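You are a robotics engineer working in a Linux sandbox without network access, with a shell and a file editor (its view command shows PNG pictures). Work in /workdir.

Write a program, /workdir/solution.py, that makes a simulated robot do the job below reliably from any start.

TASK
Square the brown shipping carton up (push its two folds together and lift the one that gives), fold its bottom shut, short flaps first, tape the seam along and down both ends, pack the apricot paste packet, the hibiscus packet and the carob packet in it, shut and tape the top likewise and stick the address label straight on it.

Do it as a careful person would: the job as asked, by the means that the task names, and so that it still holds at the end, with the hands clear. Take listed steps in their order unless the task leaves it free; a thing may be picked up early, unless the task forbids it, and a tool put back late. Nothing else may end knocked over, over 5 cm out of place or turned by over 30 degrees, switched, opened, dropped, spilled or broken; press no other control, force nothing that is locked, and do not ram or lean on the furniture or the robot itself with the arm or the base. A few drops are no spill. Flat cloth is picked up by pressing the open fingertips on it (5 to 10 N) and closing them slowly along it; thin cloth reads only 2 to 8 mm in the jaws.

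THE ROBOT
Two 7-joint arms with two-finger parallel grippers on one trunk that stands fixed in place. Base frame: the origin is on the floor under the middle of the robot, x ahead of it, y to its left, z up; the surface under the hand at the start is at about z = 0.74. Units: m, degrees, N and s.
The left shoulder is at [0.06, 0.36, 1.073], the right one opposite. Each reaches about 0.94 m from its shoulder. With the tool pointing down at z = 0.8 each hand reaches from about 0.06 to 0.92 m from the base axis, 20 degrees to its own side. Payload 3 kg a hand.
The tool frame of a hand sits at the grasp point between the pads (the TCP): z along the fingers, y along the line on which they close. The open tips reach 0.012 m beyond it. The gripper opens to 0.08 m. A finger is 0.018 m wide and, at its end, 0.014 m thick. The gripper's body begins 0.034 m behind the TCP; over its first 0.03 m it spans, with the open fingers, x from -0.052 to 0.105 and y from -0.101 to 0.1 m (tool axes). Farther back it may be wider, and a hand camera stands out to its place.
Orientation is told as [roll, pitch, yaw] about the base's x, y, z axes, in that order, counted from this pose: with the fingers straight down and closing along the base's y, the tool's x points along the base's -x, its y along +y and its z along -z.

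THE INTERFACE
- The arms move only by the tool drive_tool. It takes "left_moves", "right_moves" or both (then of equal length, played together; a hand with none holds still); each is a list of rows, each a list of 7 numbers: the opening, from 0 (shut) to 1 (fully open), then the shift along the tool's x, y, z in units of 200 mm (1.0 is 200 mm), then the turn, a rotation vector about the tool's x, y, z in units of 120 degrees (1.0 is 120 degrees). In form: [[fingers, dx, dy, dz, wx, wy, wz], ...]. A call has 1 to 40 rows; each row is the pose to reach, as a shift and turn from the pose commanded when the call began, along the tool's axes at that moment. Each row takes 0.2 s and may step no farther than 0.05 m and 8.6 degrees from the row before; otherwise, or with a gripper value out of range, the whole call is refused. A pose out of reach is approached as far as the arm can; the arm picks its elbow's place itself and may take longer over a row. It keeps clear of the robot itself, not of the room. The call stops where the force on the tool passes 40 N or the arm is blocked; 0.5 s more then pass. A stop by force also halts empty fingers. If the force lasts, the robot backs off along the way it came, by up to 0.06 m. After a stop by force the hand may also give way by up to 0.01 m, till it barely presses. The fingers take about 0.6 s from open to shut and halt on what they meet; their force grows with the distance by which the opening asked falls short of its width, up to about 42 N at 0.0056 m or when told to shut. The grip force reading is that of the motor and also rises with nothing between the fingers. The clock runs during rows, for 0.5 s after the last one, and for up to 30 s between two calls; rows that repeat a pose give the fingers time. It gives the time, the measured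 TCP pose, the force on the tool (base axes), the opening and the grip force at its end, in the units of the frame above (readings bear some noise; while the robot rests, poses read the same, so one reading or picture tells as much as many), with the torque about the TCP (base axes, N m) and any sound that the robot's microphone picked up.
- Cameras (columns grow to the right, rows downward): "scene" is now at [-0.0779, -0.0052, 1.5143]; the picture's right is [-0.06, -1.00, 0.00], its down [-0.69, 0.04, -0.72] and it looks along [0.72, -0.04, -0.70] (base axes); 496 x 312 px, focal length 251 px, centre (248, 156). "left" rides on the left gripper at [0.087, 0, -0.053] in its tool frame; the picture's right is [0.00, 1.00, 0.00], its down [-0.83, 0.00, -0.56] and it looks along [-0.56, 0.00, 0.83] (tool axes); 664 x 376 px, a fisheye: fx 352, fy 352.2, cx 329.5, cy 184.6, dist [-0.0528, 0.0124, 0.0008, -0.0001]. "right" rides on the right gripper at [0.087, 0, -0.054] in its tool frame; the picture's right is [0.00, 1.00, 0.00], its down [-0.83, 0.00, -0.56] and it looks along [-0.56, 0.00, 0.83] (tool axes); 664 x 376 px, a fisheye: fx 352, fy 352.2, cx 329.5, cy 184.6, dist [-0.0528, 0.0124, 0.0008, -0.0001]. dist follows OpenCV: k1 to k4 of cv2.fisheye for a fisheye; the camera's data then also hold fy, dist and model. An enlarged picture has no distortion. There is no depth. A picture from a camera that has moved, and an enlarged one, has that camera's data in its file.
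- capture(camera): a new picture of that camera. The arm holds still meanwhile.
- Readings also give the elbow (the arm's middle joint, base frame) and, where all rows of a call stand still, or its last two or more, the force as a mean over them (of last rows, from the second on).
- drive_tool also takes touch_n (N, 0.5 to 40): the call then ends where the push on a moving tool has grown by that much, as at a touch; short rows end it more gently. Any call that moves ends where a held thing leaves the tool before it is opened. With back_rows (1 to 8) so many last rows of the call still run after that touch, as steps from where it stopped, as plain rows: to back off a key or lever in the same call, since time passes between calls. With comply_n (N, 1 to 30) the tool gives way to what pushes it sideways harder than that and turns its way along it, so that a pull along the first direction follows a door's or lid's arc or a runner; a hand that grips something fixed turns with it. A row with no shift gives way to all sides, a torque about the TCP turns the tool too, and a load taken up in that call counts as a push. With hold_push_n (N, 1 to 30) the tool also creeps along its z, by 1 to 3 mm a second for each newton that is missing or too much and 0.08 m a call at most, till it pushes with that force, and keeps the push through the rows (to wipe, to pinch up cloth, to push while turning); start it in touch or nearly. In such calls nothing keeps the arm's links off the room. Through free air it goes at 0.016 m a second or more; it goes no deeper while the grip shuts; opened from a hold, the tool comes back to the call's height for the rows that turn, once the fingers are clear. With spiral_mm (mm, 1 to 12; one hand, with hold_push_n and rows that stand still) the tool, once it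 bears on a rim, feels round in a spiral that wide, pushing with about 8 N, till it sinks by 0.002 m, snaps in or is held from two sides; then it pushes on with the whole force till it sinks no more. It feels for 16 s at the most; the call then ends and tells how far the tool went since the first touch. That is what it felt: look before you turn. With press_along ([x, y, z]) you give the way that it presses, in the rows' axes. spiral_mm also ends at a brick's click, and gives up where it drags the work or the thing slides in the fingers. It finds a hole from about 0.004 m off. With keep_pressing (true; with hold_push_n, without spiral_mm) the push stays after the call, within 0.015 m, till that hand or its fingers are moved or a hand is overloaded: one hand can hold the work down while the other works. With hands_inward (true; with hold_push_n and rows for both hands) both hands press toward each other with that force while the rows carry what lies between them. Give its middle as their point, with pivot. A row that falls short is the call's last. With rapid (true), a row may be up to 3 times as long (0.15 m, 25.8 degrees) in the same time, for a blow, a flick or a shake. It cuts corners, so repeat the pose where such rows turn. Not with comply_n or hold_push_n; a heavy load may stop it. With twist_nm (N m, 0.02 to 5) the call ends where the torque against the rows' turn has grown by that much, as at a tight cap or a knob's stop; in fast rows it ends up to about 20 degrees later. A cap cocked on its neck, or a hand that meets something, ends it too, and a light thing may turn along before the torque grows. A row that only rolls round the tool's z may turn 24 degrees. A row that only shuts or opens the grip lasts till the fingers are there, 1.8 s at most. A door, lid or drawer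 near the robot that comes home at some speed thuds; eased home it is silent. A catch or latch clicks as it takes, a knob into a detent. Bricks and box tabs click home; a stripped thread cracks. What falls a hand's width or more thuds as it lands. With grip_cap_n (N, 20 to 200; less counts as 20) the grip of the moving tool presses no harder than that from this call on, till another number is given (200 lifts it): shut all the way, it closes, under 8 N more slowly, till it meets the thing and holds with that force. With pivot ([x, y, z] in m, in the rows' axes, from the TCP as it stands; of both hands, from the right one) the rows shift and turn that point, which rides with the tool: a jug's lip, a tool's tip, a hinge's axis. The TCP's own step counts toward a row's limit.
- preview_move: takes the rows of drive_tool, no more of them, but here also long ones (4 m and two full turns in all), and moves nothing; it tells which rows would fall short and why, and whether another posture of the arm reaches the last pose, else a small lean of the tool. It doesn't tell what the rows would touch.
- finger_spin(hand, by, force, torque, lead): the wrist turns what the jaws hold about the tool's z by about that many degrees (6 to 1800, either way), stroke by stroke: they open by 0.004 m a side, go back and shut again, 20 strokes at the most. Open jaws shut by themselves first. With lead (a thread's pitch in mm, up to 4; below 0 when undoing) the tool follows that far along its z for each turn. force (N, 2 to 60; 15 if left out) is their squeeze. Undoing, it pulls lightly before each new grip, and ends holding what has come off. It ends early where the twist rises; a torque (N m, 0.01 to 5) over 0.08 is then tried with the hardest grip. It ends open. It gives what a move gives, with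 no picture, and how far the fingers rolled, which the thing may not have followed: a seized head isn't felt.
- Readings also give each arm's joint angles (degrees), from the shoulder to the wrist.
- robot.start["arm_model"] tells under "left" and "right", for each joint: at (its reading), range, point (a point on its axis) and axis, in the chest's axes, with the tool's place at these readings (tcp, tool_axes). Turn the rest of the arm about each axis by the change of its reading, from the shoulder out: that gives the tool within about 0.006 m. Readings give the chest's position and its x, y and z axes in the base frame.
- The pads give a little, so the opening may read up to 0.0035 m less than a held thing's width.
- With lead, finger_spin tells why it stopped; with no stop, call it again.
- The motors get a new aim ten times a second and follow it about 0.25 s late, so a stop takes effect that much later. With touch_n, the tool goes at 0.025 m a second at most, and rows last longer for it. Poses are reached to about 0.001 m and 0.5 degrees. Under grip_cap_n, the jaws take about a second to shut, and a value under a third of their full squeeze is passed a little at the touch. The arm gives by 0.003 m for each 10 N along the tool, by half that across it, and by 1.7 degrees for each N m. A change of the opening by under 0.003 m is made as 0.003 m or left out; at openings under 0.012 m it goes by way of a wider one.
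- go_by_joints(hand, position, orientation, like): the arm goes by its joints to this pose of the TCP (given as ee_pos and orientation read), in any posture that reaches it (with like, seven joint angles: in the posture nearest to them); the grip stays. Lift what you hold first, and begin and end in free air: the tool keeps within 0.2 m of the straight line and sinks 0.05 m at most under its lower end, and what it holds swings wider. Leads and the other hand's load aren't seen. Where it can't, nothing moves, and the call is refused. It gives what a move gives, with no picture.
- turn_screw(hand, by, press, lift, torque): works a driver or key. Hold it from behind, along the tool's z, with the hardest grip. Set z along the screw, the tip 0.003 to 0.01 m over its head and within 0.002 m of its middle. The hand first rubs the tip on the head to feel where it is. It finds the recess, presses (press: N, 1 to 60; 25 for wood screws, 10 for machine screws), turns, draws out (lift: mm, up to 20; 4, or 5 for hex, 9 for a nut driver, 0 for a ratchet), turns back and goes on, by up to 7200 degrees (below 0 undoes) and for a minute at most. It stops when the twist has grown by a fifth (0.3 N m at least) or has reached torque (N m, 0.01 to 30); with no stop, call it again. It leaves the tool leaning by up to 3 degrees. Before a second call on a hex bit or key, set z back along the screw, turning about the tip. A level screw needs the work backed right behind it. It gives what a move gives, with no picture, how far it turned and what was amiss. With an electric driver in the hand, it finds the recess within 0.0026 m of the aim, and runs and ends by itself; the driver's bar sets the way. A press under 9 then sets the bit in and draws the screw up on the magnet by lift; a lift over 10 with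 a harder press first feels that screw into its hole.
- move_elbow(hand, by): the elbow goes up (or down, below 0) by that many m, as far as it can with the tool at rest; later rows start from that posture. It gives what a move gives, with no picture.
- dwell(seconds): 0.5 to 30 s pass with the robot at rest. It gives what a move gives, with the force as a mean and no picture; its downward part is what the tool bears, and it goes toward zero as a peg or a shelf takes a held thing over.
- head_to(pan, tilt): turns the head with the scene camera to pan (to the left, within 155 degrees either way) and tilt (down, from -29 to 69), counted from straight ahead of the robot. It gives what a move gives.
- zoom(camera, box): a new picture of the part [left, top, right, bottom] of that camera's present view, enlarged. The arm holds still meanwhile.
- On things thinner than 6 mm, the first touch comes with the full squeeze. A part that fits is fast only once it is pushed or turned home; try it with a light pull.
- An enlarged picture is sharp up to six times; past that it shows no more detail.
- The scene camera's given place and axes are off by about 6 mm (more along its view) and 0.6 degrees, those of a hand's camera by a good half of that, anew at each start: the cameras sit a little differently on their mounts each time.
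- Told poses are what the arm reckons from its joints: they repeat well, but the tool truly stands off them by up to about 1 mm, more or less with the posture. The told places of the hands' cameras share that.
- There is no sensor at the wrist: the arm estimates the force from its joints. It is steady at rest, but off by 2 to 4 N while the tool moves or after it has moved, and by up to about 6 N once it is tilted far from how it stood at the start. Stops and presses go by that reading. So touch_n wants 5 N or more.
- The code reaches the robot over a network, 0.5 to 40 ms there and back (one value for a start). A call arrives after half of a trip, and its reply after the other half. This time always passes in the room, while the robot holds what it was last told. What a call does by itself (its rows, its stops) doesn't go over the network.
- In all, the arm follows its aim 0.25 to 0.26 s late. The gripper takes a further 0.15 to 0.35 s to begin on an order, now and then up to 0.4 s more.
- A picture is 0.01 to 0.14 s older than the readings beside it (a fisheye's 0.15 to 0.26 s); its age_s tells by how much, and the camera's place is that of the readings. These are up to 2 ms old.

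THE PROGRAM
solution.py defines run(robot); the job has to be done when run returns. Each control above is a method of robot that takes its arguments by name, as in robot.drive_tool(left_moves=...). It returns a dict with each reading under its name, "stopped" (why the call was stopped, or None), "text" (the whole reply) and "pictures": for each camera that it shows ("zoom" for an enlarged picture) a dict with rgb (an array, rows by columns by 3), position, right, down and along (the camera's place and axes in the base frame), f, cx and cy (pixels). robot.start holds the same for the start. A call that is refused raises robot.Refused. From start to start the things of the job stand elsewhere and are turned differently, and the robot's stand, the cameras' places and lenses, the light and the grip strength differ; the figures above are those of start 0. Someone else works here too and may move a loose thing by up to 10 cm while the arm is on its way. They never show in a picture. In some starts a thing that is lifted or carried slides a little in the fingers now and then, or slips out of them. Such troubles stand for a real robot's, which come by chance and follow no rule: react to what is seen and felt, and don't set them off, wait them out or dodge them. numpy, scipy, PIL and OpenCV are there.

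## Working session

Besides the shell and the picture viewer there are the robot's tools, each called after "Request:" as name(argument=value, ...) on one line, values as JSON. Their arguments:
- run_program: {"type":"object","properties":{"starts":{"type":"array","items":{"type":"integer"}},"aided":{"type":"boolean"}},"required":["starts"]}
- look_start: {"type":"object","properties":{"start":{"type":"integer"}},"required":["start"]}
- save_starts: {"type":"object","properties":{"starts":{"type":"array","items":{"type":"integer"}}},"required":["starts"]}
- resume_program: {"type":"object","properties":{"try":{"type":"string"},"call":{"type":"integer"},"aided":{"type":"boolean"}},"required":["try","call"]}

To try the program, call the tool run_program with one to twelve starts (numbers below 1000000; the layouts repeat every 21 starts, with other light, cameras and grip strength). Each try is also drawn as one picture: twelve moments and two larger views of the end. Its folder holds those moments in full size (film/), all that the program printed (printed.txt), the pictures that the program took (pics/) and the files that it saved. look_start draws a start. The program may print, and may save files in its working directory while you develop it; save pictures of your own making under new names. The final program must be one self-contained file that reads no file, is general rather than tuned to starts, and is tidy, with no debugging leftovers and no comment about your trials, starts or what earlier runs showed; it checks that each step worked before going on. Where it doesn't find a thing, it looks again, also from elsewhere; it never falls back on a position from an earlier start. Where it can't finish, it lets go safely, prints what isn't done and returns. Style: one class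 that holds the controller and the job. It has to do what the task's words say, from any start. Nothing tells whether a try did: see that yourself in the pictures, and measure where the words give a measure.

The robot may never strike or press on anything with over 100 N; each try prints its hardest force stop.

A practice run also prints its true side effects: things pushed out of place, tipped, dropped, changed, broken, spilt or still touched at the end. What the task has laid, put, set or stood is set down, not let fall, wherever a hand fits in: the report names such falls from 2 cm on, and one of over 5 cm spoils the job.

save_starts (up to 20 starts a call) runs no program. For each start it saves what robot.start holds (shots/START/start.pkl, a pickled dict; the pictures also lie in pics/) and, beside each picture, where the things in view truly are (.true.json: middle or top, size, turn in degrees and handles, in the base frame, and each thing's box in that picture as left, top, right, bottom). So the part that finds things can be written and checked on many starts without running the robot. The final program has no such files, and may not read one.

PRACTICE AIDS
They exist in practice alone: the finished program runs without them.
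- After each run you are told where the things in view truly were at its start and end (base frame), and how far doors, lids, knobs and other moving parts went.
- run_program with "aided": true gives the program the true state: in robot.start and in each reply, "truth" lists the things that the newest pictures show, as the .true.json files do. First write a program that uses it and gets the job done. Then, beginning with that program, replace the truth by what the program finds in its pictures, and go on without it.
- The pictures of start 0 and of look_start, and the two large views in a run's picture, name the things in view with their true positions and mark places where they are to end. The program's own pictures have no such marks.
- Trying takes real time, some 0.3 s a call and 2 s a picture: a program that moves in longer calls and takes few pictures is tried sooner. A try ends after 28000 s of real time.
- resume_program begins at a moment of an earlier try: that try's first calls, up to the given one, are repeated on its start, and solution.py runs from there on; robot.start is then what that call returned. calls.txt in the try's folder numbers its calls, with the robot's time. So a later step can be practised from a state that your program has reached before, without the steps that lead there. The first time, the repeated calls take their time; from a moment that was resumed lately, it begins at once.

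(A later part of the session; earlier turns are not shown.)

```bash
cd /workdir && cat src/b_poses.py src/c_arms.py
```

```text
# Goals of the hands: dicts from a hand to (position, axes, opening).

LOW_RIM, HIGH_RIM = TABLE + WALL + BOARD, TABLE + WALL + FLAP
TIP, HEEL, TOE = vec(0, 0, 0.012), vec(-0.009, 0, 0.012), vec(0.009, 0, 0.012)

# The gun's frame: from the roll's middle along the handle to the head, to the left of that and up, as it lies.
ROLLER, GRIP, GUN_TILT = vec(0.104, -0.056, 0), vec(-0.095, -0.022, 0.007), 10
GUN = np.vstack([beads((-0.177, -0.022, 0), (-0.067, -0.022, 0), 4, 0.017), beads(ROLLER - 0.015 * Z, ROLLER + 0.015 * Z, 2, 0.015),
                 [(0.028 * cos(a), 0.028 * sin(a), 0, 0.033) for a in range(0, 360, 60)], (0.063, -0.041, 0, 0.028)])
GUN_AXES = axes(-Z * cos(GUN_TILT) - X * sin(GUN_TILT), -X)
GUN_IN_HAND = carried(GUN, -GRIP @ GUN_AXES, GUN_AXES.T)


def frame(x, y, yaw):
    return vec(x, y, 0), heading(yaw)


def pressing(hand, place, spin, height):
    """Fingertips on the middle of the flat carton."""
    centre, u = frame(*place)
    return {hand: (*placing(centre + (TABLE + height) * Z, leaning(turn(Z, spin) @ u, 0, -1), TIP), 1.0)}


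def folding(place, camera, angle, push, press=0.0):
    """The left hand behind the fold that stays down and the right hand on the other, the short walls raised by angle."""
    middle, u = frame(*place)
    foot = middle + u * (min(0.08, 2 * HALF_WIDE * (1 - cos(angle))) - HALF_FLAT) + TABLE * Z
    lean = np.interp(angle, (40, 68), (0, 23))
    p, R = placing(foot + push * u + (0.001 + 0.018 * sin(lean)) * Z, leaning(u, lean, -1), HEEL)
    body = p + R @ vec(-0.052, 0, -0.04) - foot
    p -= u * max(0, body @ u - body[2] * cos(angle) / max(sin(angle), 0.01) + BOARD - push)
    fold = foot + 2 * HALF_LONG * u + 2 * HALF_WIDE * (cos(angle) * u + sin(angle) * Z)
    fold += (0.004 + 0.004 * max(0, cos(angle)) - press) * Z - push * u
    slanted = leaning(-u, np.interp(angle, (50, 90, 135), (8, 25, 35)), camera)
    return {"left": (p, R, 0.7), "right": (*placing(fold, slanted, TOE if camera > 0 else HEEL), 0.7)}


def between(start, end, f):
    return start + f * vec(*(end - start)[:2], wrap(end[2] - start[2]))


def tumbling(start, end, shape, tilt, f, gap, lift=0.0):
    """Both hands on the carton's sides, the part f through a quarter turn that brings its near side up.

    The yaws of start and end point to the left hand. The shape gives half the width between the hands, how far the
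    carton reaches behind and below the fingertips, how far above its middle these are and the hands' lean.
    The hands point ahead by tilt at first."""
    half, back, below, above, lean = shape
    centre, k = frame(*between(start, end, f))
    centre -= left_of(k) * above * f
    d = -Z * cos(tilt - 90 * f) - left_of(k) * sin(tilt - 90 * f)
    centre[2] = TABLE + back * sin(90 * f) + below * cos(90 * f) + lift
    return {hand: (*placing(centre - n * (half + gap), axes(n * sin(lean) + d * cos(lean), d * sin(lean) - n * cos(lean)), HEEL), 0.6)
            for hand, n in (("left", -k), ("right", k))}


TUBE_UP = (HALF_LONG + BOARD, HALF_TUBE, 0.09, 0.0165, 50)
BOX_OVER = (HALF_WIDE + BOARD, HALF_LONG + BOARD, 0.1, 0, 55)
BOX_UP = (HALF_WIDE + BOARD, 0.075, HALF_LONG + BOARD, 0, 50)


def tucking(place, rim, along, up, jaws=1.0):
    """The inner finger of each hand at a short flap, so far inside and above its hinge."""
    centre, k = frame(*place)
    goals = {}
    for hand, n in (("left", -k), ("right", k)):
        R = axes(n * sin(20) - Z * cos(20), left_of(k))
        finger = TIP + Y * (0.007 + 0.04 * jaws) * np.sign(R[:, 1] @ n)
        goals[hand] = (*placing(centre + n * (along - HALF_LONG) + Z * (rim - BOARD + up), R, finger), jaws)
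    return goals


def closing(place, rim, bend, radius=0.048):
    """The hands on the outsides of the long flaps, which are bent inwards by bend."""
    centre, t = frame(*place)
    return {hand: (*placing(centre + n * (radius * sin(bend) - BOARD * cos(bend) - HALF_WIDE)
                            + Z * (rim + radius * cos(bend) + BOARD * sin(bend)), leaning(n, 38, -1), TOE if bend > 52 else HEEL), 0.7)
            for hand, n in (("left", -left_of(t)), ("right", left_of(t)))}


def spreading(place, half, bend):
    """The hands on the insides of the flaps that stand half from the centre, which are bent outwards by bend."""
    centre, k = frame(*place)
    hinge = LOW_RIM - BOARD * (half > HALF_WIDE)
    return {hand: (*placing(centre + n * (half + 0.052 * sin(bend)) + Z * (hinge + 0.052 * cos(bend)), leaning(-n, 22, -1), TOE), 0.6)
            for hand, n in (("left", k), ("right", -k))}


def pinching(hand, place, rim, side, bend, camera):
    """The jaws round the flap on the side so many degrees from the seam's direction."""
    centre, out = frame(*place[:2], place[2] + side)
    half, hinge = (HALF_WIDE, rim) if side % 180 else (HALF_LONG, rim - BOARD)
    up = Z * cos(bend) - out * sin(bend)
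    return {hand: (centre + out * (half + BOARD / 2) + Z * hinge + up * (FLAP - 0.014), axes(-up, camera * left_of(out)), 0.0)}


def gun_grasp(place):
    centre, a = frame(*place)
    R = turn(Z, place[2])
    return {"left": (centre + (TABLE + 0.029) * Z + R @ GRIP, turn(a, 10) @ R @ GUN_AXES, 0.0)}


def taping(place, top, s, h, lean):
    """The gun with its roller s along the seam and h above the top, its handle leaning forwards."""
    centre, t = frame(*place)
    a, b = -Z * cos(lean) - t * sin(lean), -t * cos(lean) + Z * sin(lean)
    R = np.column_stack([a, b, np.cross(a, b)])
    return {"left": (centre + s * t + (top + h) * Z + R @ (GRIP - ROLLER), R @ GUN_AXES, 0.0)}


def steadying(place, top, s, spin, lean, camera, jaws=1.0):
    """The right hand's fingertips on the top, on both sides of the seam."""
    centre, t = frame(*place)
    R = leaning(turn(Z, spin) @ t, lean, camera)
    return {"right": (*placing(centre + s * t + top * Z, R, TIP - camera * 0.009 * sin(min(90, 4 * lean)) * X), jaws)}


GUN_STARTS, GUN_ENDS = [(-0.145, -0.01, -25), (-0.075, 0.0125, -25)], [(0.1, 0.0125, 50), (0.15, -0.044, 45)]
AHEAD_OF_GUN = [(0.052, spin, lean, 1) for spin in (55, 35, 70) for lean in (45, 55)]
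BEHIND_GUN = [(-0.055, spin, lean, -1) for spin in (0, 30) for lean in (0, 20, 40)]


def packet_grasp(place, height):
    centre, along = frame(*place)
    along *= math.copysign(1, along @ (centre - SHOULDER["left"]))
    return {"left": (centre + (TABLE + TRAY + height - 0.006) * Z, leaning(along, 20), 0.0)}


def packing(place, along, roll, height):
    centre, k = frame(*place)
    across = -left_of(k)
    return {"left": (centre + along * k + 0.008 * across + (TABLE + height) * Z, turn(across, roll) @ leaning(across, 20), 0.0)}


SLOTS = {"apricot paste packet": (-0.056, -25, 0.06), "hibiscus packet": (-0.006, 0, 0.074), "carob packet": (0.058, 25, 0.068)}


def label_grasp(bend, d, lean):
    """The jaws round the label's free third, which begins at bend."""
    return {"right": (*placing(bend, axes(d * sin(lean) - Z * cos(lean), left_of(d)), (0, 0, 0.033)), 0.0)}


def labelling(place, slope):
    """The label with its far edge on the top and the rest sloping up to the jaws."""
    centre, t = frame(*place)
    edge = centre + t * LABEL_LONG / 2 + (LOW_RIM + 0.0005) * Z
    return label_grasp(edge + (LABEL_LONG * 2 / 3 + 0.001 * (1 - slope / 45)) * (Z * sin(slope) - t * cos(slope)), t, 45 + slope / 3)


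def moved(goals, by=0.0, back=0.0, jaws=None):
    """The same goals shifted, drawn back along the fingers or with another opening."""
    return {hand: (p + by - back * R[:, 2], R, opening if jaws is None else jaws) for hand, (p, R, opening) in goals.items()}


class Job:
    """Makes up, packs, tapes and labels the carton. A step that did not work raises RuntimeError."""

    def __init__(self, robot):
        self.robot = robot
        self.state = robot.start
        self.aim = {hand: (*self.pose(hand), min(1.0, self.state[hand + "_opening"] / 0.08)) for hand in HANDS}
        self.tint = {camera: table_tint(picture) for camera, picture in robot.start.get("pictures", {}).items()}
        self.sounds, self.places, self.parks, self.loads = "", {}, {}, {}
        self.table = self.head = self.bench = self.dock = self.box = self.bends = None
        self.skew, self.rim = np.zeros(3), HIGH_RIM

    # ---------------------------------------------------------------- moving the arms

    def pose(self, hand):
        R = Rotation.from_euler("xyz", self.state[hand + "_orientation"], degrees=True).as_matrix()
        return vec(*self.state[hand + "_ee_pos"]), R @ TOOL_DOWN

    def reading(self, hand, name):
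        return np.array(self.state[f"{hand}_{name}"])

    def wait(self, seconds):
        self.state = self.robot.dwell(seconds=seconds)

    def rows(self, hand, path):
        p0, R0, _ = self.aim[hand]
        return [[float(jaws), *(R0.T @ (p - p0) / 0.2).tolist(),
                 *(Rotation.from_matrix(R0.T @ R).as_rotvec() / math.radians(120)).tolist()] for p, R, jaws in path]

    def move(self, *goals, step=0.04, swing=7.5, rest=0, **options):
        """Drives the hands through the goals in straight lines, by so many m and degrees a row."""
        path = [{hand: self.aim[hand] for hand in goals[0]}]
        for goal in goals:
            legs = {hand: (p, R, goal[hand][0] - p, Rotation.from_matrix(R.T @ goal[hand][1]).as_rotvec())
                    for hand, (p, R, _) in path[-1].items()}
            count = max(math.ceil(max(1, np.linalg.norm(shift) / step, math.degrees(np.linalg.norm(w)) / swing))
                        for _, _, shift, w in legs.values())
            path += [{hand: (p + shift * f, R @ Rotation.from_rotvec(w * f).as_matrix(), goal[hand][2])
                      for hand, (p, R, shift, w) in legs.items()} for f in np.arange(1, count + 1) / count]
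        path += path[-1:] * rest
        for first in range(1, len(path), 40):
            part = path[first:first + 40]
            self.state = self.robot.drive_tool(
                **{hand + "_moves": self.rows(hand, [row[hand] for row in part]) for hand in part[0]}, **options)
            self.sounds += " ".join(line for line in self.state["text"].splitlines() if "heard" in line)
            self.aim.update(part[-1])
            if self.state["stopped"] or max(np.linalg.norm(self.pose(hand)[0] - p) for hand, (p, _, _) in part[-1].items()) > 0.015:
                self.aim.update({hand: (*self.pose(hand), jaws) for hand, (_, _, jaws) in part[-1].items()})
                raise RuntimeError(self.state["stopped"] or "a hand fell short of its goal")

    def here(self, *hands, **change):
        return moved({hand: self.aim[hand] for hand in hands}, **change)

    def posture(self, hand, p, R, near=None):
        """The easiest posture for a pose, clear of the walls and close to the given one, if any: strain and angles."""
        q, tilt, elbow, wrist = postures(hand, p, R)
        if not len(q):
            return 30 + 100 * abs(np.linalg.norm(p - 0.207 * R[:, 2] - SHOULDER[hand]) - 0.5), None
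        middle, ahead = frame(*self.table)
        cost = strains(q, tilt)
        for joint, room in ((elbow, 0.15), (wrist, 0.09)):
            cost += (np.clip(abs((joint - middle) @ left_of(ahead)) + room - TABLE_WIDTH / 2, 0, None) / 0.015) ** 2
        if near is not None:
            cost += (np.clip(abs(q - near)[:, 4:].max(1) - 40, 0, None) / 20) ** 2
        return min(cost.min(), 30), q[cost.argmin()]

    def hover(self, hand, p, R, height):
        """The place at travelling height over p, drawn in towards the shoulder as far as the reach demands."""
        inward = unit(flat(SHOULDER[hand] - p))
        places = [flat(p) + Z * max(height, p[2]) + inward * back for back in np.arange(0, 0.3, 0.02)]
        return places[np.argmin([self.posture(hand, place, R)[0] + 0.25 * k for k, place in enumerate(places)])]

    def rise(self, *hands, height=1.07):
        if min(self.aim[hand][0][2] for hand in hands) < height - 0.01:
            self.move({hand: (self.hover(hand, p, R, height), R, jaws) for hand, (p, R, jaws) in self.here(*hands).items()})

    def swing_to(self, hand, p, R, near=None):
        """Takes a hand through free air to a pose, in the easiest posture for it."""
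        start, goal = self.reading(hand, "joint angles"), self.posture(hand, p, R, near)[1]
        if goal is None:
            raise RuntimeError(f"the {hand} hand cannot reach {np.round(p, 2)}")
        parts, low = 1 + int(abs(goal - start)[:6].max() / 50), min(p[2], self.aim[hand][0][2])
        for k in range(1, parts + 1):
            like = start + (goal - start) * k / parts
            via, turned = (p, R) if k == parts else forward(hand, like)
            angles = Rotation.from_matrix(turned @ TOOL_DOWN).as_euler("xyz", degrees=True)
            try:
                self.state = self.robot.go_by_joints(hand=hand, position=[via[0], via[1], max(via[2], low)],
                                                     orientation=angles.tolist(), like=like.tolist())
            except self.robot.Refused as refusal:
                if k == parts:
                    raise RuntimeError(f"the {hand} arm found no way: {refusal}") from refusal
            self.aim[hand] = (*self.pose(hand), self.aim[hand][2])
            if self.state["stopped"]:
                raise RuntimeError(self.state["stopped"])

    def course(self, hand, way):
        """Strains and postures in which a hand goes through the goals of a way without a jump."""
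        course = [(0, None)]
        for goal in way[::-1]:
            course.insert(0, self.posture(hand, *goal[hand][:2], course[0][1]))
        return course[:-1]

    def approach(self, *way, height=1.07):
        """Brings the hands over the first goal of a way, in postures that suit all of it, and down to that goal."""
        self.rise(*way[0], height=height)
        for hand, (p, R, _) in way[0].items():
            self.swing_to(hand, self.hover(hand, p, R, height), R, self.course(hand, way)[0][1])
        self.move(way[0])

    def park(self, *hands):
        """Lifts the hands and takes them out of the head camera's view of the carton."""
        hands = [hand for hand in hands or HANDS if np.linalg.norm(self.aim[hand][0] - self.parks[hand][0]) > 0.01]
        if hands:
            self.rise(*hands)
        for hand in hands:
            self.swing_to(hand, *self.parks[hand][:2])

    # ---------------------------------------------------------------- planning

    def crowding(self, balls, margin, without=""):
        """How far spheres come inside a margin round the walls, the table, its back part and the things on it."""
        blocks = [(*self.table, 0, side * (TABLE_WIDTH / 2 + 0.5), 0, 2, 0.5, 2) for side in (-1, 1)]
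        blocks += [(*self.table, WORK_DEPTH + 0.3, 0, 0, 0.3, 1, 0.3), (*self.table, 0.5, 0, -0.1 - margin, 0.5, 1, 0.1)]
        blocks += [(*place, *part) for name, place in self.places.items() if name != without for part in THINGS[name][-1]]
        return ((np.maximum(0, margin - clearances(balls, np.array(blocks))) / 0.01) ** 2).sum()

    def sweep(self, hand, way, without="", gun=False):
        """How awkward and how tight a way is for an arm, and the spheres that the arm takes up on it."""
        course = self.course(hand, way)
        balls = [carried(HAND, *goal[hand][:2]) if q is None else spheres(hand, q) for goal, (_, q) in zip(way, course)]
        balls = np.vstack(balls + [carried(GUN_IN_HAND, *goal[hand][:2]) for goal in way if gun])
        return max(strain for strain, _ in course) + self.crowding(balls, 0.015, without), balls

    def trouble(self, *way, without=""):
        return sum(self.sweep(hand, [goal for goal in way if hand in goal], without)[0] for hand in way[0])

    def folder(self, place):
        """The better side for the right hand's camera in squaring: the cost and the side."""
        return min((self.trouble(folding(place, camera, 0, -0.01), folding(place, camera, 60, 0),
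                                 {"right": folding(place, camera, 135, 0)["right"]}), camera) for camera in (1, -1))

    def tumbler(self, start, end, shape, tilts=(35, 50)):
        """The best tilt of the hands for a quarter turn: the cost and the tilt."""
        return min((self.trouble(*(tumbling(start, end, shape, tilt, f, 0.015) for f in (0, 0.25, 0.5, 0.75, 1))), tilt) for tilt in tilts)

    def steadier(self, place, top, options, guns):
        """The easiest way of holding the carton down that leaves room for the gun: the cost for both arms and the way."""
        cost, left = self.sweep("left", [taping(place, top, *gun) for gun in guns], gun=True)
        arms = [self.sweep("right", [steadying(place, top, *option)]) for option in options]
        return min((cost + strain + (max(0, 0.005 - gap(left, right)) / 0.01) ** 2, option) for (strain, right), option in zip(arms, options))

    def footing(self, place, half, margin=0.02):
        """How badly a carton of these half sizes fits on the table at a place; a corner may stand out a little."""
        corners = block(*place, (0, 0, 0.01), (*half, 0))[[0, 2, 6, 4]]
        outline = np.vstack([beads(a, b, 7, 0) for a, b in zip(corners, np.roll(corners, 1, 0))])
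        front, ahead = frame(*self.table)
        return self.crowding(outline, margin) + (max(0, 0.02 - ((corners - front) @ ahead).min()) / 0.035) ** 4

    def squaring_cost(self, place):
        middle, u = frame(*place)
        way = place - self.places["carton"]
        yield math.hypot(*way[:2]) / 0.1 + abs(wrap(way[2])) / 90
        yield self.footing(place, (HALF_FLAT, HALF_TUBE - 0.03), 0.012) + self.footing(place, (HALF_FLAT - 0.06, HALF_TUBE), 0.012)
        yield self.folder(place)[0]
        yield self.tumbler(vec(*(middle + 0.01 * u)[:2], place[2] + 180), self.bench, TUBE_UP)[0] / 2

    def bench_cost(self, place):
        """The carton's place for the work in which the hands face each other; its yaw points to the left hand."""
        yield max(self.footing(place + side * Z, (HALF_LONG + BOARD, HALF_WIDE + BOARD)) for side in (0, 90))
        yield self.trouble(tucking(place, LOW_RIM, -0.075, 0.022, 0.2), tucking(place, HIGH_RIM, 0.038, 0.02)) / 2
        yield self.trouble(spreading(place, HALF_LONG, 90), spreading(place, HALF_WIDE, -16)) / 2
        yield self.tumbler(place, place, BOX_UP)[0] / 2

    def dock_cost(self, place):
        """The carton's place for taping and labelling; its yaw is the way of the gun."""
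        yield self.footing(place, (HALF_LONG + BOARD, HALF_WIDE + BOARD))
        yield self.steadier(place, LOW_RIM, BEHIND_GUN[:3], GUN_ENDS)[0]
        yield self.steadier(place, HIGH_RIM, AHEAD_OF_GUN[:4], GUN_STARTS)[0]
        yield self.steadier(place, LOW_RIM, AHEAD_OF_GUN[:4], GUN_STARTS)[0]
        yield self.trouble(closing(place, LOW_RIM, -70, 0.08), closing(place, HIGH_RIM, 90)) / 2 + self.trouble(labelling(place, 0)) / 2
        yield self.tumbler(place + 90 * Z, self.bench, BOX_OVER)[0] / 2

    def best_place(self, costs, yaws):
        """The place round the carton with the least sum of costs; hopeless ones are dropped early."""
        def total(*place):
            for cost in itertools.accumulate(costs(vec(*place))):
                if cost > best[0] + 5:
                    return cost + 10
            best[:] = min(best, [cost, place])
            return cost

        front, ahead = frame(*self.table)
        middle = front + left_of(ahead) * ((frame(*self.places["carton"])[0] - front) @ left_of(ahead))
        best = [math.inf, None]
        for depth, side, yaw in itertools.product((0.15, 0.12, 0.19, 0.23, 0.28), (0, 0.04, -0.04, 0.08, -0.08, 0.12), yaws):
            total(*(middle + depth * ahead + side * left_of(ahead))[:2], yaw)
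        descend(total, vec(*best[1]), (0.02, 0.02, 7), 40)
        return vec(*best[1])
```

```bash
cd /workdir && cat src/d_look.py; cat dev/dbg.py dev/mk.sh
```

```text
    # ---------------------------------------------------------------- looking

    def blind(self, camera):
        """Spheres round the parts of the robot that a camera may have in view."""
        balls = [spheres(hand, self.reading(hand, "joint angles")) + (0, 0, 0, 0.015) for hand in HANDS if hand != camera]
        if camera in HANDS:
            y = 0.007 + self.reading(camera, "opening") / 2
            balls += [carried(beads((0, side * y, 0.002), (0, side * (y + 0.012), -0.03), 3, 0.016), *self.pose(camera)) for side in (-1, 1)]
        return np.vstack(balls)

    def shoot(self, camera, corners=None):
        """A new picture with what is needed to chart it; that of the head is enlarged round the given corners."""
        if camera in HANDS:
            self.wait(0.5)
            return self.robot.capture(camera=camera)["pictures"][camera], self.tint[camera], self.blind(camera)
        pixels = np.clip(project(self.head, corners), 0, self.head["rgb"].shape[1::-1])
        picture = self.robot.zoom(camera=camera, box=[int(v) for v in (*pixels.min(0), *pixels.max(0))])["pictures"]["zoom"]
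        return {**picture, "position": picture["position"] + self.skew}, self.tint[camera], self.blind(camera)

    def on_table(self, x, y):
        front, ahead = frame(*self.table)
        return 0 < (vec(x, y, 0) - front) @ ahead < WORK_DEPTH and abs((vec(x, y, 0) - front) @ left_of(ahead)) < TABLE_WIDTH / 2

    def find_table(self, shots):
        views = [chart(*shot, vec(0.8, 0, TABLE), 1.2, 0.01) for shot in shots]
        rows, columns = np.nonzero(sum(view["table"] for view in views) > 0.5)
        if len(rows) < 1000:
            raise RuntimeError("the table is not in view")
        middle = views[0]["corner"] + 0.01 * vec(np.median(columns), np.median(rows), 0)
        fits = [fit(views, table_model, (*(middle - 0.35 * heading(yaw))[:2], yaw), (0.08, 0.08, 10)) for yaw in range(-60, 61, 30)]
        self.table = max(fits, key=lambda place: agreement(views, table_model(*place)))

    def choose_parks(self):
        """Finds each hand a place that is clear of the walls and of the head's view of the table's middle."""
        front, ahead = frame(*self.table)
        eye, middle = vec(*self.robot.start["pictures"]["scene"]["position"]), front + 0.2 * ahead + 0.05 * left_of(ahead) + 0.85 * Z
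        view = np.array([(*(eye + (middle - eye) * f), 0.27 * f) for f in np.linspace(0.2, 1, 12)])
        for hand in HANDS:
            goals = [{hand: (SHOULDER[hand] + 0.42 * heading(bearing) + 0.05 * Z, leaning(ahead, 0, -1), 1.0)} for bearing in range(-60, 61, 5)]
            sweeps = [self.sweep(hand, [goal]) for goal in goals]
            costs = [cost + max(0, -gap(balls[4:], view)) / 0.01 + np.linalg.norm(goal[hand][0] - middle) for (cost, balls), goal in zip(sweeps, goals)]
            self.parks[hand] = goals[np.argmin(costs)][hand]
        self.robot.head_to(pan=yaw_of(middle - eye), tilt=42)
        self.head = self.robot.capture(camera="scene")["pictures"]["scene"]

    def spot(self, name, shot, centre, span, pitch):
        """How like a thing the best match in one picture is, and its place."""
        model, colour, size, height, _ = THINGS[name]
        views = [chart(*shot, flat(centre) + (TABLE + height) * Z, span, pitch)]
        place = search(views, model, colour, size, self.on_table)
        return (-1, None) if place is None else (likeness(views, model(*place)), place)

    def survey(self, *names):
        """Looks for things from the parking places and, while one is missing, from along the table's edge."""
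        front, ahead = frame(*self.table)
        self.park()
        shots = [self.shoot(hand) for hand in HANDS] + [self.shoot("scene", block(*self.table, (0.25, 0, 0.05), (0.25, 0.62, 0.05)))]
        viewpoints = [("left", 0.33), ("right", -0.3), ("left", 0.05), ("right", -0.05)]
        while True:
            found = {name: max((self.spot(name, shot, front + 0.23 * ahead, 0.65, 0.003) for shot in shots), key=lambda f: f[0]) for name in names}
            self.places.update({name: place for name, (like, place) in found.items() if like > LIKE})
            names = [name for name in names if found[name][0] <= LIKE]
            if not names or not viewpoints:
                return names
            hand, side = viewpoints.pop(0)
            R = leaning(ahead, 0, -1)
            self.swing_to(hand, self.hover(hand, front + 0.08 * ahead + side * left_of(ahead), R, 1.1), R)
            shots = [self.shoot(hand)]
            self.park(hand)

    def see_carton(self, model, guess):
        """The carton's place and shape in the head's picture, near the guess or wherever it has got to."""
        self.park()
        centre = vec(*guess[:2], TABLE + 0.08)
        shot = self.shoot("scene", block(*guess[:2], 0, (0, 0, 0.12), (0.24, 0.28, 0.12)))
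        views = [chart(*shot, centre, 0.36, 0.0016)]
        values = fit(views, model, guess)
        if likeness(views, model(*values)) < 0.75:
            others = search(views, model, "brown", 0.2, self.on_table, guess[3:])
            values = max((v for v in (values, others) if v is not None), key=lambda v: agreement(views, model(*v)))
            values[2] = guess[2] + wrap(values[2] - guess[2], 180)
        if likeness(views, model(*values)) < 0.55:
            raise RuntimeError("the carton does not have the shape that it should")
        return values

    def see_box(self, place, short, long):
        """Measures the standing carton; the arguments tell where it is expected and how its flaps are bent."""
        values = self.see_carton(box_model(self.rim), (*place, short, long))
        self.box, self.bends = values[:3], values[3:]

    def measure_flat(self):
        """Measures the flat carton from two opposite sides, so that a hand camera's errors cancel, and sets the head right by it."""
        before = self.see_carton(flat_model, self.places["carton"])
        centre = frame(*before)[0]
        hand = min(HANDS, key=lambda hand: np.linalg.norm(centre - SHOULDER[hand]))
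        out = unit(flat(centre - SHOULDER[hand]))
        fits, slots = [], 0
        for d in (left_of(out), -left_of(out)):
            self.approach({hand: (centre - 0.08 * out - 0.11 * d + 1.02 * Z, leaning(d, 0, -1), 1.0)}, height=1.02)
            views = [chart(*self.shoot(hand), centre + (TABLE + 0.01) * Z, 0.3, 0.0012)]
            fits.append(fit(views, flat_model, before))
            slots += agreement(views, slots_model(*fits[-1])) - agreement(views, slots_model(*fits[-1] + 180 * Z))
        self.places["carton"] = after = self.see_carton(flat_model, before)
        if math.dist(before[:2], after[:2]) > 0.004 or math.dist(fits[0][:2], fits[1][:2]) > 0.025:
            raise RuntimeError("the carton has moved")
        self.skew += flat(np.mean(fits, 0) - after)
        self.places["carton"] = np.mean(fits, 0) + 180 * (slots < 0) * Z

    def reach_for(self, name, grasp, jaws):
        """Brings a hand close to a thing, looking at it from there until it is where it was thought; gives the grasp."""
        for _ in range(4):
            place = self.places[name]
            goal = grasp(place)
            (hand,) = goal
            near = moved(goal, 0.04 * Z, 0.04, jaws)
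            if np.linalg.norm(near[hand][0] - self.aim[hand][0]) < 0.04:
                self.move(near)
            else:
                self.approach(near, goal)
            like, found = self.spot(name, self.shoot(hand), place, 0.22, 0.0012)
            if like > LIKE:
                self.places[name] = found
                if math.dist(found[:2], place[:2]) < 0.02 and abs(wrap(found[2] - place[2], 180)) < 12:
                    return grasp(found)
            elif self.survey(name):
                break
        raise RuntimeError(f"the {name} was not found")


# ---- development helpers
import sys, pickle, copy, traceback
_LOG=open('log.txt','w')
def log(*a): _LOG.write(' '.join(str(x) for x in a)+'\n'); _LOG.flush()
def truth(out): return {t['name'].replace('brown shipping carton','C').strip():t for t in out.get('truth',[])}
def fmt(a,k=1,n=0): return '['+' '.join('%.*f'%(n,x*k) for x in a)+']'
def where():
    f=sys._getframe(); names=[]
    while f:
        n=f.f_code.co_name
        if n not in ('where','f','<module>','<listcomp>','<genexpr>','<lambda>','<dictcomp>','run','drive','move'): names.append(n)
        if n=='drive': break
        f=f.f_back
    return '.'.join(names[::-1])
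def true_place(T,name):
    k={'carton':'C','label':'address label','tape gun':'red tape gun'}.get(name,name)
    if k not in T: return None
    c=vec(*T[k]['centre']); y=T[k]['yaw']; a=heading(y)
    if name=='carton': c=c+0.07*a
    if name=='label': y+=90
    if name=='tape gun': c=c+0.037*a+0.006*left_of(a)
    return vec(c[0],c[1],y)
class Spy:
    def __init__(s,r): s.r=r; s.start=r.start; s.Refused=r.Refused; s.n=0; s.T=truth(r.start)
    def __getattr__(s,name):
        def f(**kw):
            s.n+=1
            try: o=getattr(s.r,name)(**kw)
            except s.Refused as e: log('#%d'%s.n,where(),name,'REFUSED',str(e)[:200]); raise
            T=s.T=truth(o); line='#%d t%.0f %s %s'%(s.n,o.get('time',-1),where(),name[:2])
            for h in HANDS:
                if h+'_moves' in kw or kw.get('hand')==h: line+=' | %s%s F%s T%s o%.1f q%s'%(h[0].upper(),fmt(o[h+'_ee_pos'],1000),fmt(o[h+'_wrist_force']),fmt(o[h+'_torque'],1,2),1000*o[h+'_opening'],fmt(o[h+'_joint angles']))
            line+=' || '+' '.join('%s=%.0f'%(''.join(w[0] for w in n.split()[1:]),t['now']) for n,t in sorted(T.items()) if 'now' in t and abs(t['now'])>1.5 and 'back wall' not in n)
            if 'C' in T: line+=' C%s y%.0f t%s'%(fmt(T['C']['centre'],1000),T['C']['yaw'],T['C']['tilt'])
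            log(line)
            note=[l[:200] for l in o['text'].split('\n') if name in('drive_tool','go_by_joints','dwell') and not l.startswith(('left_','right_','time','chest','head','truth','left joints','right joints','stops so far'))]
            if note: log('   NOTE',s.n,note)
            return o
        return f
class Dev(Job):
    def __init__(s,robot): super().__init__(Spy(robot)); s.k=0; s.dump=[]
    def shoot(s,camera,corners=None):
        shot=super().shoot(camera,corners); s.k+=1
        pickle.dump({'n':s.robot.n,'camera':camera,'where':where(),'tint':shot[1],'blind':shot[2],'skew':s.skew,'T':s.robot.T,'table':s.table,'places':dict(s.places),'rim':s.rim,'box':s.box,'bends':s.bends},open('shot%03d.pkl'%s.robot.n,'wb')); return shot
    def spot(s,name,shot,centre,span,pitch):
        like,p=super().spot(name,shot,centre,span,pitch); t=true_place(s.robot.T,name)
        log('   SPOT',name,'%.2f'%like,p is not None and fmt(p*(1000,1000,1)),'err',None if t is None or p is None else fmt((*1000*(p-t)[:2],wrap(p[2]-t[2],180)))); return like,p
    def see_carton(s,model,guess):
        v=super().see_carton(model,guess); T=s.robot.T; t=None
        if 'C' in T:
            c=flat(T['C']['centre']); u=heading(T['C']['yaw']); n=left_of(u)
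            t=c+0.07*u if model is flat_model else c if model is tube_model else c+n*0.0718*np.sign(n@(flat(v[:3])-c))
        log('   SEE',model.__name__,fmt(v[:2],1000),fmt(v[2:]),'err',t is not None and fmt((*1000*(v[:2]-t[:2]),wrap(v[2]-T['C']['yaw'],180)),1,1)); return v
    def best_place(s,costs,yaws):
        p=super().best_place(costs,yaws); log('   PLAN',costs.__name__,fmt(p*(1000,1000,1)),fmt(costs(p),1,1)); return p
    KEEP=('aim','tint','places','parks','loads','table','head','bench','dock','box','bends','skew','rim')
    def drive(s,first=0,last=99,tries=2):
        for k,(what,step) in list(enumerate(s.steps()))[first:last]:
            pickle.dump({'n':s.robot.n,**{a:copy.deepcopy(getattr(s,a)) for a in s.KEEP}},open('state%02d.pkl'%k,'wb'))
            for t in range(tries):
                log('STEP',k,what,'at call',s.robot.n,'t=%.0f'%s.state['time'],'skew',fmt(s.skew,1000))
                try: step(); break
                except (RuntimeError,s.robot.Refused) as e:
                    log('FAILED',k,repr(e),'|',' < '.join('%s:%d'%(f.name,f.lineno) for f in traceback.extract_tb(e.__traceback__)[::-1])); print('FAILED',k,what,e)
                    if t==tries-1: return
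                    s.back_off()
        log('DONE t=%.0f'%s.state['time'])
#!/bin/bash
# mk.sh first last tries [run folder to take the state from]
cd /workdir; cat src/a_geo.py src/a_see.py src/b_poses.py src/c_arms.py src/d_look.py src/e_steps.py dev/dbg.py > solution.py
python3 - "$@" <<'P'
import sys,pickle,base64,zlib
first,last,tries=map(int,sys.argv[1:4]); s='\ndef run(robot):\n    j=Dev(robot)\n'
if len(sys.argv)>4:
    d=pickle.load(open('%s/state%02d.pkl'%(sys.argv[4],first),'rb')); print('resume at call',d['n'])
    s+='    import base64,zlib; d=pickle.loads(zlib.decompress(base64.b64decode(%r))); j.robot.n=d.pop("n"); j.__dict__.update(d)\n'%base64.b64encode(zlib.compress(pickle.dumps({**d,'head':{**d['head'],'rgb':0*d['head']['rgb']}})))
open('solution.py','a').write(s+'    j.drive(%d,%d,%d)\n'%(first,last,tries))
P
python3 -m pyflakes solution.py 2>/dev/null; python3 -c "import ast;ast.parse(open('solution.py').read())"
```

```bash
cd /workdir && cat src/e_steps.py; cat dev/v0.py; mv src/b_move.py src/c_steps.py old/ 2>/dev/null; ls old dev
```

```text
    # ---------------------------------------------------------------- the carton

    def squeeze(self, k):
        """How hard the hands press towards each other; k points to the left one."""
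        return (self.reading("left", "wrist_force") - self.reading("right", "wrist_force")) @ k / 2

    def drag(self, start, end):
        """Presses on the flat carton and draws it along the table."""
        ways = [[pressing(hand, between(start, end, f), spin, 0.004) for f in np.linspace(0, 1, 7)] for hand in HANDS for spin in (0, 90, 180, 270)]
        way = min(ways, key=lambda way: self.trouble(*way))
        self.approach(moved(way[0], 0.025 * Z), *way)
        self.move(way[0], step=0.003)
        self.move(*way, step=0.006, swing=3)
        self.move(moved(way[-1], 0.04 * Z), step=0.01)

    def lay_out(self):
        """Moves the flat carton to where both hands have room at its folds."""
        self.places["carton"] = self.see_carton(flat_model, self.places["carton"])
        goal = self.best_place(self.squaring_cost, range(-120, -44, 15))
        for _ in range(3):
            if sum(self.squaring_cost(self.places["carton"])) > sum(self.squaring_cost(goal)) + 1:
                self.drag(self.places["carton"], goal)
                self.places["carton"] = self.see_carton(flat_model, goal)

    def square_up(self):
        self.lay_out()
        place = self.places["carton"]
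        middle, u = frame(*place)
        fold = functools.partial(folding, place, self.folder(place)[1])
        self.approach(moved(fold(0, -0.01), 0.04 * Z), fold(60, 0))
        self.move(fold(0, -0.008), step=0.012)
        self.move(fold(0, 0.017), step=0.004)
        arc = ((4, 0.017), (7, 0.016), (11, 0.012), (15, 0.008), (20, 0.005), (30, 0.003), (40, 0.002), (50, 0.002), (60, 0.002), (68, 0.002), (75, 0.002))
        self.move(*(fold(angle, push, 0.002 * (angle > 55)) for angle, push in arc), step=0.007)
        self.move(fold(80, 0.002, 0.005), fold(85, 0.002, 0.008), fold(90, 0.002, 0.008), step=0.005)
        self.move(self.here("left", by=0.05 * Z - 0.03 * u), self.here("left", by=0.22 * Z - 0.13 * u))
        self.move(*({"right": fold(angle, 0.002, 0.008 - (angle - 90) / 9000)["right"]} for angle in range(95, 136, 5)), step=0.008)
        self.wait(5)
        self.move(*({"right": fold(angle, 0, -0.001)["right"]} for angle in range(130, 79, -10)), step=0.012)
        self.move(self.here("right", by=0.03 * Z + 0.02 * u))
        *place, angle = self.see_carton(tube_model, (*(middle + 0.01 * u)[:2], place[2], 90))
        if abs(angle - 90) > 20:
            raise RuntimeError("the carton did not stay square")
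        self.box = vec(*place) + 180 * Z

    def tumble(self, start, shape):
        """Takes the carton between the hands, turns its near side up and sets it down on the bench."""
        clamp = functools.partial(tumbling, start, self.bench, shape, self.tumbler(start, self.bench, shape, (35, 42, 50))[1])
        self.approach(*(clamp(f, 0.015) for f in np.linspace(0, 1, 5)))
        free = self.squeeze(heading(start[2]))
        self.move(clamp(0, -0.005), step=0.004)
        if self.squeeze(heading(start[2])) - free < 4:
            raise RuntimeError("the hands did not meet the carton's sides")
        self.move(*(clamp(f, -0.005, 0.015) for f in np.linspace(0, 1, 16)), step=0.02)
        self.move(clamp(1, -0.005, 0.0005), step=0.004)
        self.move(clamp(1, 0.02), step=0.005)

    def stand_up(self):
        self.tumble(self.box, TUBE_UP)
        self.see_box(self.bench, 0, 0)

    def turn_over(self):
        self.tumble(self.box + 90 * Z, BOX_OVER)
        self.tumble(self.bench, BOX_UP)
        self.rim = LOW_RIM
        self.see_box(self.bench + 90 * Z, 0, 0)

    def bring(self, goal, sides):
        """Slides the standing carton to a place by one of the flaps on the given sides, unless it is there."""
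        for attempt in range(3):
            start, (short, long) = self.box, self.bends
            if math.dist(start[:2], goal[:2]) < 0.015 and abs(wrap(goal[2] - start[2], 180)) < 5:
                self.box = vec(*start[:2], goal[2] + wrap(start[2] - goal[2], 180))
                return
            ways = [[pinching(hand, between(start, end, f), self.rim, side, long if side % 180 else short, camera) for f in np.linspace(0, 1, 9)]
                    for end in (goal, goal + 180 * Z) if abs(wrap(end[2] - start[2])) < 120
                    for hand in HANDS for side in sides for camera in (1, -1)]
            way = min(ways, key=lambda way: self.trouble(*way[::2]))
            self.approach(moved(way[0], back=0.045, jaws=0.6), *way[::2])
            self.move(moved(way[0], jaws=0.6), step=0.015)
            self.move(way[0], rest=5, grip_cap_n=200)
            self.move(*way, step=0.015, swing=5)
            self.move(moved(way[-1], jaws=0.5), rest=3)
            self.move(moved(way[-1], back=0.06, jaws=0.5))
            self.see_box(goal, short, long)
        raise RuntimeError("the carton did not come along")

    def spread_flaps(self, place, half):
        push = functools.partial(spreading, place, half)
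        self.approach(moved(push(-16), 0.05 * Z), push(90))
        self.move(*(push(bend) for bend in (-16, *range(0, 91, 15))), step=0.008)
        self.wait(4)
        self.move(*(push(bend) for bend in (75, 60, 45, 30, 15)), step=0.015)
        self.move(moved(push(15), 0.08 * Z))

    def open_long_flaps(self):
        self.bring(self.bench + 90 * Z, (0, 180))
        self.spread_flaps(self.box - 90 * Z, HALF_WIDE)
        self.see_box(self.box, self.bends[0], -45)
        if self.bends[1] > -25:
            raise RuntimeError("the long flaps did not stay open")

    def open_short_flaps(self):
        self.bring(self.bench, (0, 180))
        self.spread_flaps(self.box, HALF_LONG)
        self.see_box(self.box, -45, self.bends[1])
        if self.bends[0] > -25:
            raise RuntimeError("the short flaps did not stay open")

    def fold_short_flaps(self):
        self.bring(self.bench, (90, 270))
        push = functools.partial(tucking, self.box, self.rim)
        self.approach(push(-0.075, 0.022, 0.2), push(0.038, 0))
        self.move(push(-0.05, 0.024, 0.2), push(-0.03, 0.038, 0.6), push(-0.008, 0.045), push(0.02, 0.04), push(0.033, 0.025),
                  push(0.038, 0.005), push(0.038, -0.01), push(0.034, -0.022), push(0.026, -0.027), step=0.006)
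        self.wait(10)
        self.move(push(0.035, 0.04), step=0.012)
        self.move(push(-0.02, 0.1))
        self.see_box(self.box, 80, self.bends[1])
        if self.bends[0] < 45:
            raise RuntimeError("the short flaps did not stay down")

    def fold_long_flaps(self):
        self.bring(self.dock, (90, 270))
        push = functools.partial(closing, self.box, self.rim)
        self.approach(push(-70, 0.08), push(90))
        self.move(*(push(bend) for bend in range(-45, 91, 15)), step=0.007)
        self.wait(10)
        self.move(*(push(bend) for bend in (75, 60, 45, 30)), step=0.012)
        self.see_box(self.box, 90, 75)
        if self.bends[1] < 50:
            raise RuntimeError("the long flaps did not stay down")

    # ---------------------------------------------------------------- things in the hand

    def take(self, name, grasp, jaws, widths, force):
        """Closes a hand on a thing and lifts it a little."""
        goal = self.reach_for(name, grasp, jaws)
        (hand,) = goal
        self.move(moved(goal, back=0.035, jaws=jaws), step=0.02)
        self.move(moved(goal, jaws=jaws), step=0.01)
        self.move(goal, rest=5, grip_cap_n=force)
        if not widths[0] < self.reading(hand, "opening") < widths[1]:
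            raise RuntimeError(f"the jaws missed the {name}")
        self.loads[hand] = goal
        self.move(moved(goal, 0.045 * Z), step=0.008)

    def put_back(self, hand, height):
        """Sets what a hand holds down where it was taken from."""
        goal = self.loads[hand]
        self.approach(moved(goal, 0.05 * Z), goal, height=height)
        self.move(moved(goal, 0.003 * Z), step=0.005)
        del self.loads[hand]
        self.move(moved(goal, 0.003 * Z, jaws=0.8), rest=3)
        self.move(moved(goal, 0.003 * Z, 0.08, 0.8))

    def pack(self, name):
        goal = packing(self.box, *SLOTS[name])
        self.take(name, lambda place: packet_grasp(place, PACKETS[name][3]), 0.85, (0.024, 0.058), 20)
        p, R, _ = self.aim["left"]
        self.move({"left": (flat(p) + 0.97 * Z, R, 0.0)}, moved(goal, Z * (0.97 - goal["left"][0][2])), moved(goal, 0.08 * Z))
        self.move(goal, step=0.008)
        if self.reading("left", "opening") < 0.02:
            raise RuntimeError(f"the {name} has slipped out")
        del self.loads["left"]
        self.move(moved(goal, jaws=0.76), rest=4)
        self.move(moved(goal, 0.05 * Z, jaws=0.76), step=0.015)
        self.move(moved(goal, 0.2 * Z, jaws=0.76))

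    # ---------------------------------------------------------------- the tape

    def tape(self):
        self.take("tape gun", gun_grasp, 0.7, (0.015, 0.028), 200)
        self.run_tape(self.box, self.rim + (BOARD if self.rim == HIGH_RIM else 0.0005))
        self.park("right")
        self.put_back("left", 1.2)
        self.see_box(self.box, 90, 90)
        if self.bends[1] < 82:
            raise RuntimeError("the tape does not hold the flaps down")

    def run_tape(self, place, top):
        """Rolls the gun up the near end, along the seam and down the far end, and tips it there to cut the tape."""
        radius, leg, t = 0.0125, 0.038, heading(place[2])
        n, end, off = left_of(t), HALF_LONG + BOARD + radius, np.zeros(3)

        def gun(*point):
            return moved(taping(place, top, *point), off)

        def roll(*points):
            self.move(*(gun(*point) for point in points), step=0.003)

        def astray(*point):
            """How far the roller really stands from a point."""
            (p, R), (p0, R0, _) = self.pose("left"), taping(place, top, *point)["left"]
            return p - p0 + (R - R0) @ GUN_AXES.T @ (ROLLER - GRIP)

        def press_wall(point, way):
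            roll(point)
            free = self.reading("left", "torque") @ n
            for _ in range(12):
                missing = 5.5 - (self.reading("left", "torque") @ n - free) * (way @ t) / 0.16
                if missing < 0.4:
                    return
                off[:] += way * min(0.003, 0.001 * missing)
                roll(point)
            raise RuntimeError("the roller did not find the carton's end")

        def press_top(point, free):
            for _ in range(8):
                roll(point)
                missing = 7.5 - (self.reading("left", "wrist_force")[2] - free)
                off[2] -= 0.0004 * missing * (abs(missing) > 2)
                if missing < 2:
                    return
            raise RuntimeError("the roller did not find the carton's top")

        def steady(options, guns):
            goal = steadying(place, top, *self.steadier(place, top, options, guns)[1])
            self.approach(moved(goal, 0.08 * Z - 0.1 * n), goal, height=top + 0.14)
            self.move(moved(goal, 0.06 * Z))
            free = self.reading("right", "wrist_force")[2]
            for depth in (0.004, 0.007, 0.01, 0.013):
                self.move(moved(goal, -depth * Z), step=0.006)
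                if self.reading("right", "wrist_force")[2] - free > 14:
                    return

        def let_go():
            self.move(self.here("right", by=0.03 * Z), step=0.01)
            self.move(self.here("right", by=0.05 * Z - 0.16 * n))

        self.rise("left", height=1.2)
        self.swing_to("left", *gun(-0.16, 0.08, -10)["left"][:2], self.course("left", [gun(*point) for point in GUN_STARTS + GUN_ENDS])[1][1])
        self.move(gun(-0.15, 0, -25), gun(-0.14, -leg, -25), step=0.02)
        steady(AHEAD_OF_GUN, GUN_STARTS)
        self.sounds = ""
        off[:] = -0.005 * t
        press_wall((-end, -leg, -25), t)
        roll((-end, -0.004, -25))
        off[:] = t * (astray(-end, 0, -25) @ t)
        roll((-end - 0.001, 0.004, -25), (-end + 0.005, radius + 0.003, -25), (-0.1, radius + 0.004, -25))
        free = self.reading("left", "wrist_force")[2]
        press_top((-0.1, radius, -25), free)
        roll((-0.075, radius, -25))
        let_go()
        for s, lean in ((-0.045, -10), (-0.015, 5), (0.015, 20), (0.045, 35), (0.075, 50), (0.098, 50)):
            press_top((s, radius, lean), free)
        steady(BEHIND_GUN, GUN_ENDS)
        off[2] = astray(0, radius, 50)[2]
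        roll((0.104, radius, 50), (end - 0.005, radius + 0.002, 50), (end + 0.006, 0.004, 50), (end + 0.006, -0.012, 50))
        off[:] += 0.006 * t
        press_wall((end, -0.012, 50), -t)
        roll((end, -leg - 0.006, 50))
        off[:] += 0.004 * t
        roll((end, -leg - 0.006, 50))
        self.move(gun(end, -leg - 0.006, 36), swing=2)
        self.move(gun(end + 0.035, -leg, 36), step=0.004)
        self.move(gun(end + 0.035, 0.05, 36), step=0.01)
        let_go()
        self.move(gun(end, 0.13, 20))

    # ---------------------------------------------------------------- the label

    def stick_label(self):
        centre, t = frame(*self.box)
        place = vec(*(centre - 0.004 * t - 0.028 * left_of(t))[:2], self.box[2])

        def grasp(found):
            middle, d = frame(*found)
            return label_grasp(middle - d * LABEL_LONG / 6 + (TABLE + FEEDER) * Z, d, 55)

        goal = self.reach_for("label", grasp, 0.8)
        d = heading(self.places["label"][2])
        self.move(moved(goal, -0.04 * d, jaws=0.8), step=0.02)
        self.move(moved(goal, jaws=0.8), step=0.008)
        self.move(goal, rest=5, grip_cap_n=200)
        self.move(*(moved(goal, f * d + h * Z) for f, h in ((0.002, 0.015), (0.012, 0.04), (0.03, 0.075), (0.02, 0.13))), step=0.005)
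        self.move(moved(labelling(place, 45), 0.05 * Z), moved(labelling(place, 45), 0.008 * Z), step=0.015)
        self.move(*(labelling(place, slope) for slope in range(45, -1, -9)), moved(labelling(place, 0), -0.002 * Z), step=0.003)
        self.move(moved(labelling(place, 0), 0.001 * Z, jaws=0.16), rest=3)
        self.move(self.here("right", back=0.025), step=0.003)
        self.move(self.here("right", by=0.06 * Z), step=0.01)
        ways = [[steadying(place, LOW_RIM + 0.0005, s, 0, lean, -1, 0.45) for s in (0.045, 0.02, 0, -0.025, -0.047)] for lean in (0, 20, 40)]
        way = min(ways, key=lambda way: self.trouble(*way))
        self.approach(moved(way[0], 0.05 * Z), *way, height=0.95)
        for k, dab in enumerate(way):
            self.move(moved(dab, (0.04 if k > 2 else 0.012) * Z), step=0.015)
            self.move(moved(dab, -0.003 * Z), moved(dab, 0.012 * Z), step=0.006)
        self.park()

    # ---------------------------------------------------------------- the job

    def prepare(self):
        self.find_table([(picture, self.tint[camera], self.blind(camera)) for camera, picture in self.robot.start["pictures"].items()])
        self.choose_parks()
        missing = self.survey(*THINGS)
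        if missing:
            raise RuntimeError("not found: " + ", ".join(missing))
        self.bench = self.best_place(self.bench_cost, (90, 105, 75, 120))
        self.dock = self.best_place(self.dock_cost, (25, 10, 40))

    def back_off(self):
        """Puts down what is held, opens the hands and takes them out of the way."""
        for hand in HANDS:
            if hand in self.loads and self.reading(hand, "opening") > 0.012:
                self.put_back(hand, 1.2)
            self.loads.pop(hand, None)
            self.move(self.here(hand, jaws=max(0.6, self.aim[hand][2])), rest=3)
            self.move(self.here(hand, back=0.03), step=0.01)
        self.park()

    def steps(self):
        return [("find the things", self.prepare), ("measure the carton", self.measure_flat), ("square the carton up", self.square_up),
                ("stand it on its top", self.stand_up), ("fold the bottom's short flaps", self.fold_short_flaps),
                ("fold the bottom's long flaps", self.fold_long_flaps), ("tape the bottom", self.tape), ("turn the carton over", self.turn_over),
                ("open the long flaps", self.open_long_flaps), ("open the short flaps", self.open_short_flaps),
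                *((f"pack the {name}", functools.partial(self.pack, name)) for name in PACKETS),
                ("fold the top's short flaps", self.fold_short_flaps), ("fold the top's long flaps", self.fold_long_flaps),
                ("tape the top", self.tape), ("stick the label on", self.stick_label)]
import json,glob,os,sys,pickle,time
from PIL import Image
exec(open('/workdir/src/a_geo.py').read())
np.set_printoptions(precision=3,suppress=True,linewidth=200)
def load(path):
    path=path.replace('.png',''); d=json.load(open(path+'.json')); d={k:(np.array(v) if isinstance(v,list) else v) for k,v in d.items()}
    d['rgb']=np.array(Image.open(path+'.png').convert('RGB')); return d
def things(path):
    d=json.load(open(path+'.true.json')); d=d if isinstance(d,list) else d['things']
    return {t['name'].replace('brown shipping carton','C').strip():t for t in d}
STARTS=sorted(int(s) for s in os.listdir('/workdir/shots'))
def alltruth(s):
    T={}
    for c in ('scene','left','right'): T.update(things(f'/workdir/shots/{s}/pics/000_{c}'))
    return T
def project(pic,P):
    d=np.asarray(P,float)-pic['position']; x,y,z=d@pic['right'],d@pic['down'],d@pic['along']
    if pic.get('model')=='fisheye':
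        r=np.hypot(x,y)+1e-12; t=np.arctan2(r,z); k=pic['dist']; td=t*(1+k[0]*t**2+k[1]*t**4+k[2]*t**6+k[3]*t**8)
        return np.stack([pic['cx']+pic['f']*td*x/r,pic['cy']+pic['fy']*td*y/r],-1)
    return np.stack([pic['cx']+pic['f']*x/z,pic['cy']+pic['f']*y/z],-1)
exec(open('/workdir/src/a_see.py').read())
COL={'table':(0,160,0),'grey':(128,128,128),'white':(255,255,255),'dark':(40,40,90),'brown':(170,120,70),'orange':(255,150,0),'red':(220,0,0)}
def paint(view,parts=None):
    im=np.zeros((*view['seen'].shape,3),np.uint8)
    for c in PALETTE: im[view[c]>0]=COL[c]
    if parts:
        for m in stencils(view,parts).values(): cv2.drawContours(im,cv2.findContours(m,cv2.RETR_LIST,cv2.CHAIN_APPROX_NONE)[0],-1,(0,255,255),1)
    return np.ascontiguousarray(im.transpose(1,0,2)[::-1,::-1])
def sheet(ims,cols,W=None,out='/workdir/tmp/a.png'):
    ims=[Image.fromarray(i) for i in ims]
    if W: ims=[i.resize((W,W*i.size[1]//i.size[0])) for i in ims]
    w,h=max(i.size[0] for i in ims),max(i.size[1] for i in ims); m=Image.new('RGB',(w*cols,h*((len(ims)+cols-1)//cols)))
    for k,i in enumerate(ims): m.paste(i,(k%cols*w,k//cols*h))
    m.save(out)
dev:
base.py
dbg.py
e1.py
e2.py
e3.py
e4.py
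e5.py
e6.py
e7.py
e8.py
e9.py
f1.py
f10.py
f11.py
f2.py
f3.py
f4.py
f5.py
f6.py
f7.py
f8.py
f9.py
kin.py
last.sh
lay.py
mk.sh
model.py
mont.py
out.sh
t1.py
t10.py
t11.py
t12.py
t13.py
t14.py
t15.py
t16.py
t17.py
t18.py
t19.py
t2.py
t20.py
t21.py
t22.py
t23.py
t3.py
t4.py
t5.py
t6.py
t7.py
t8.py
t9.py
v0.py
v1.py
vis.py

old:
a_geo.py
a_see.py
b_move.py
c_steps.py
```

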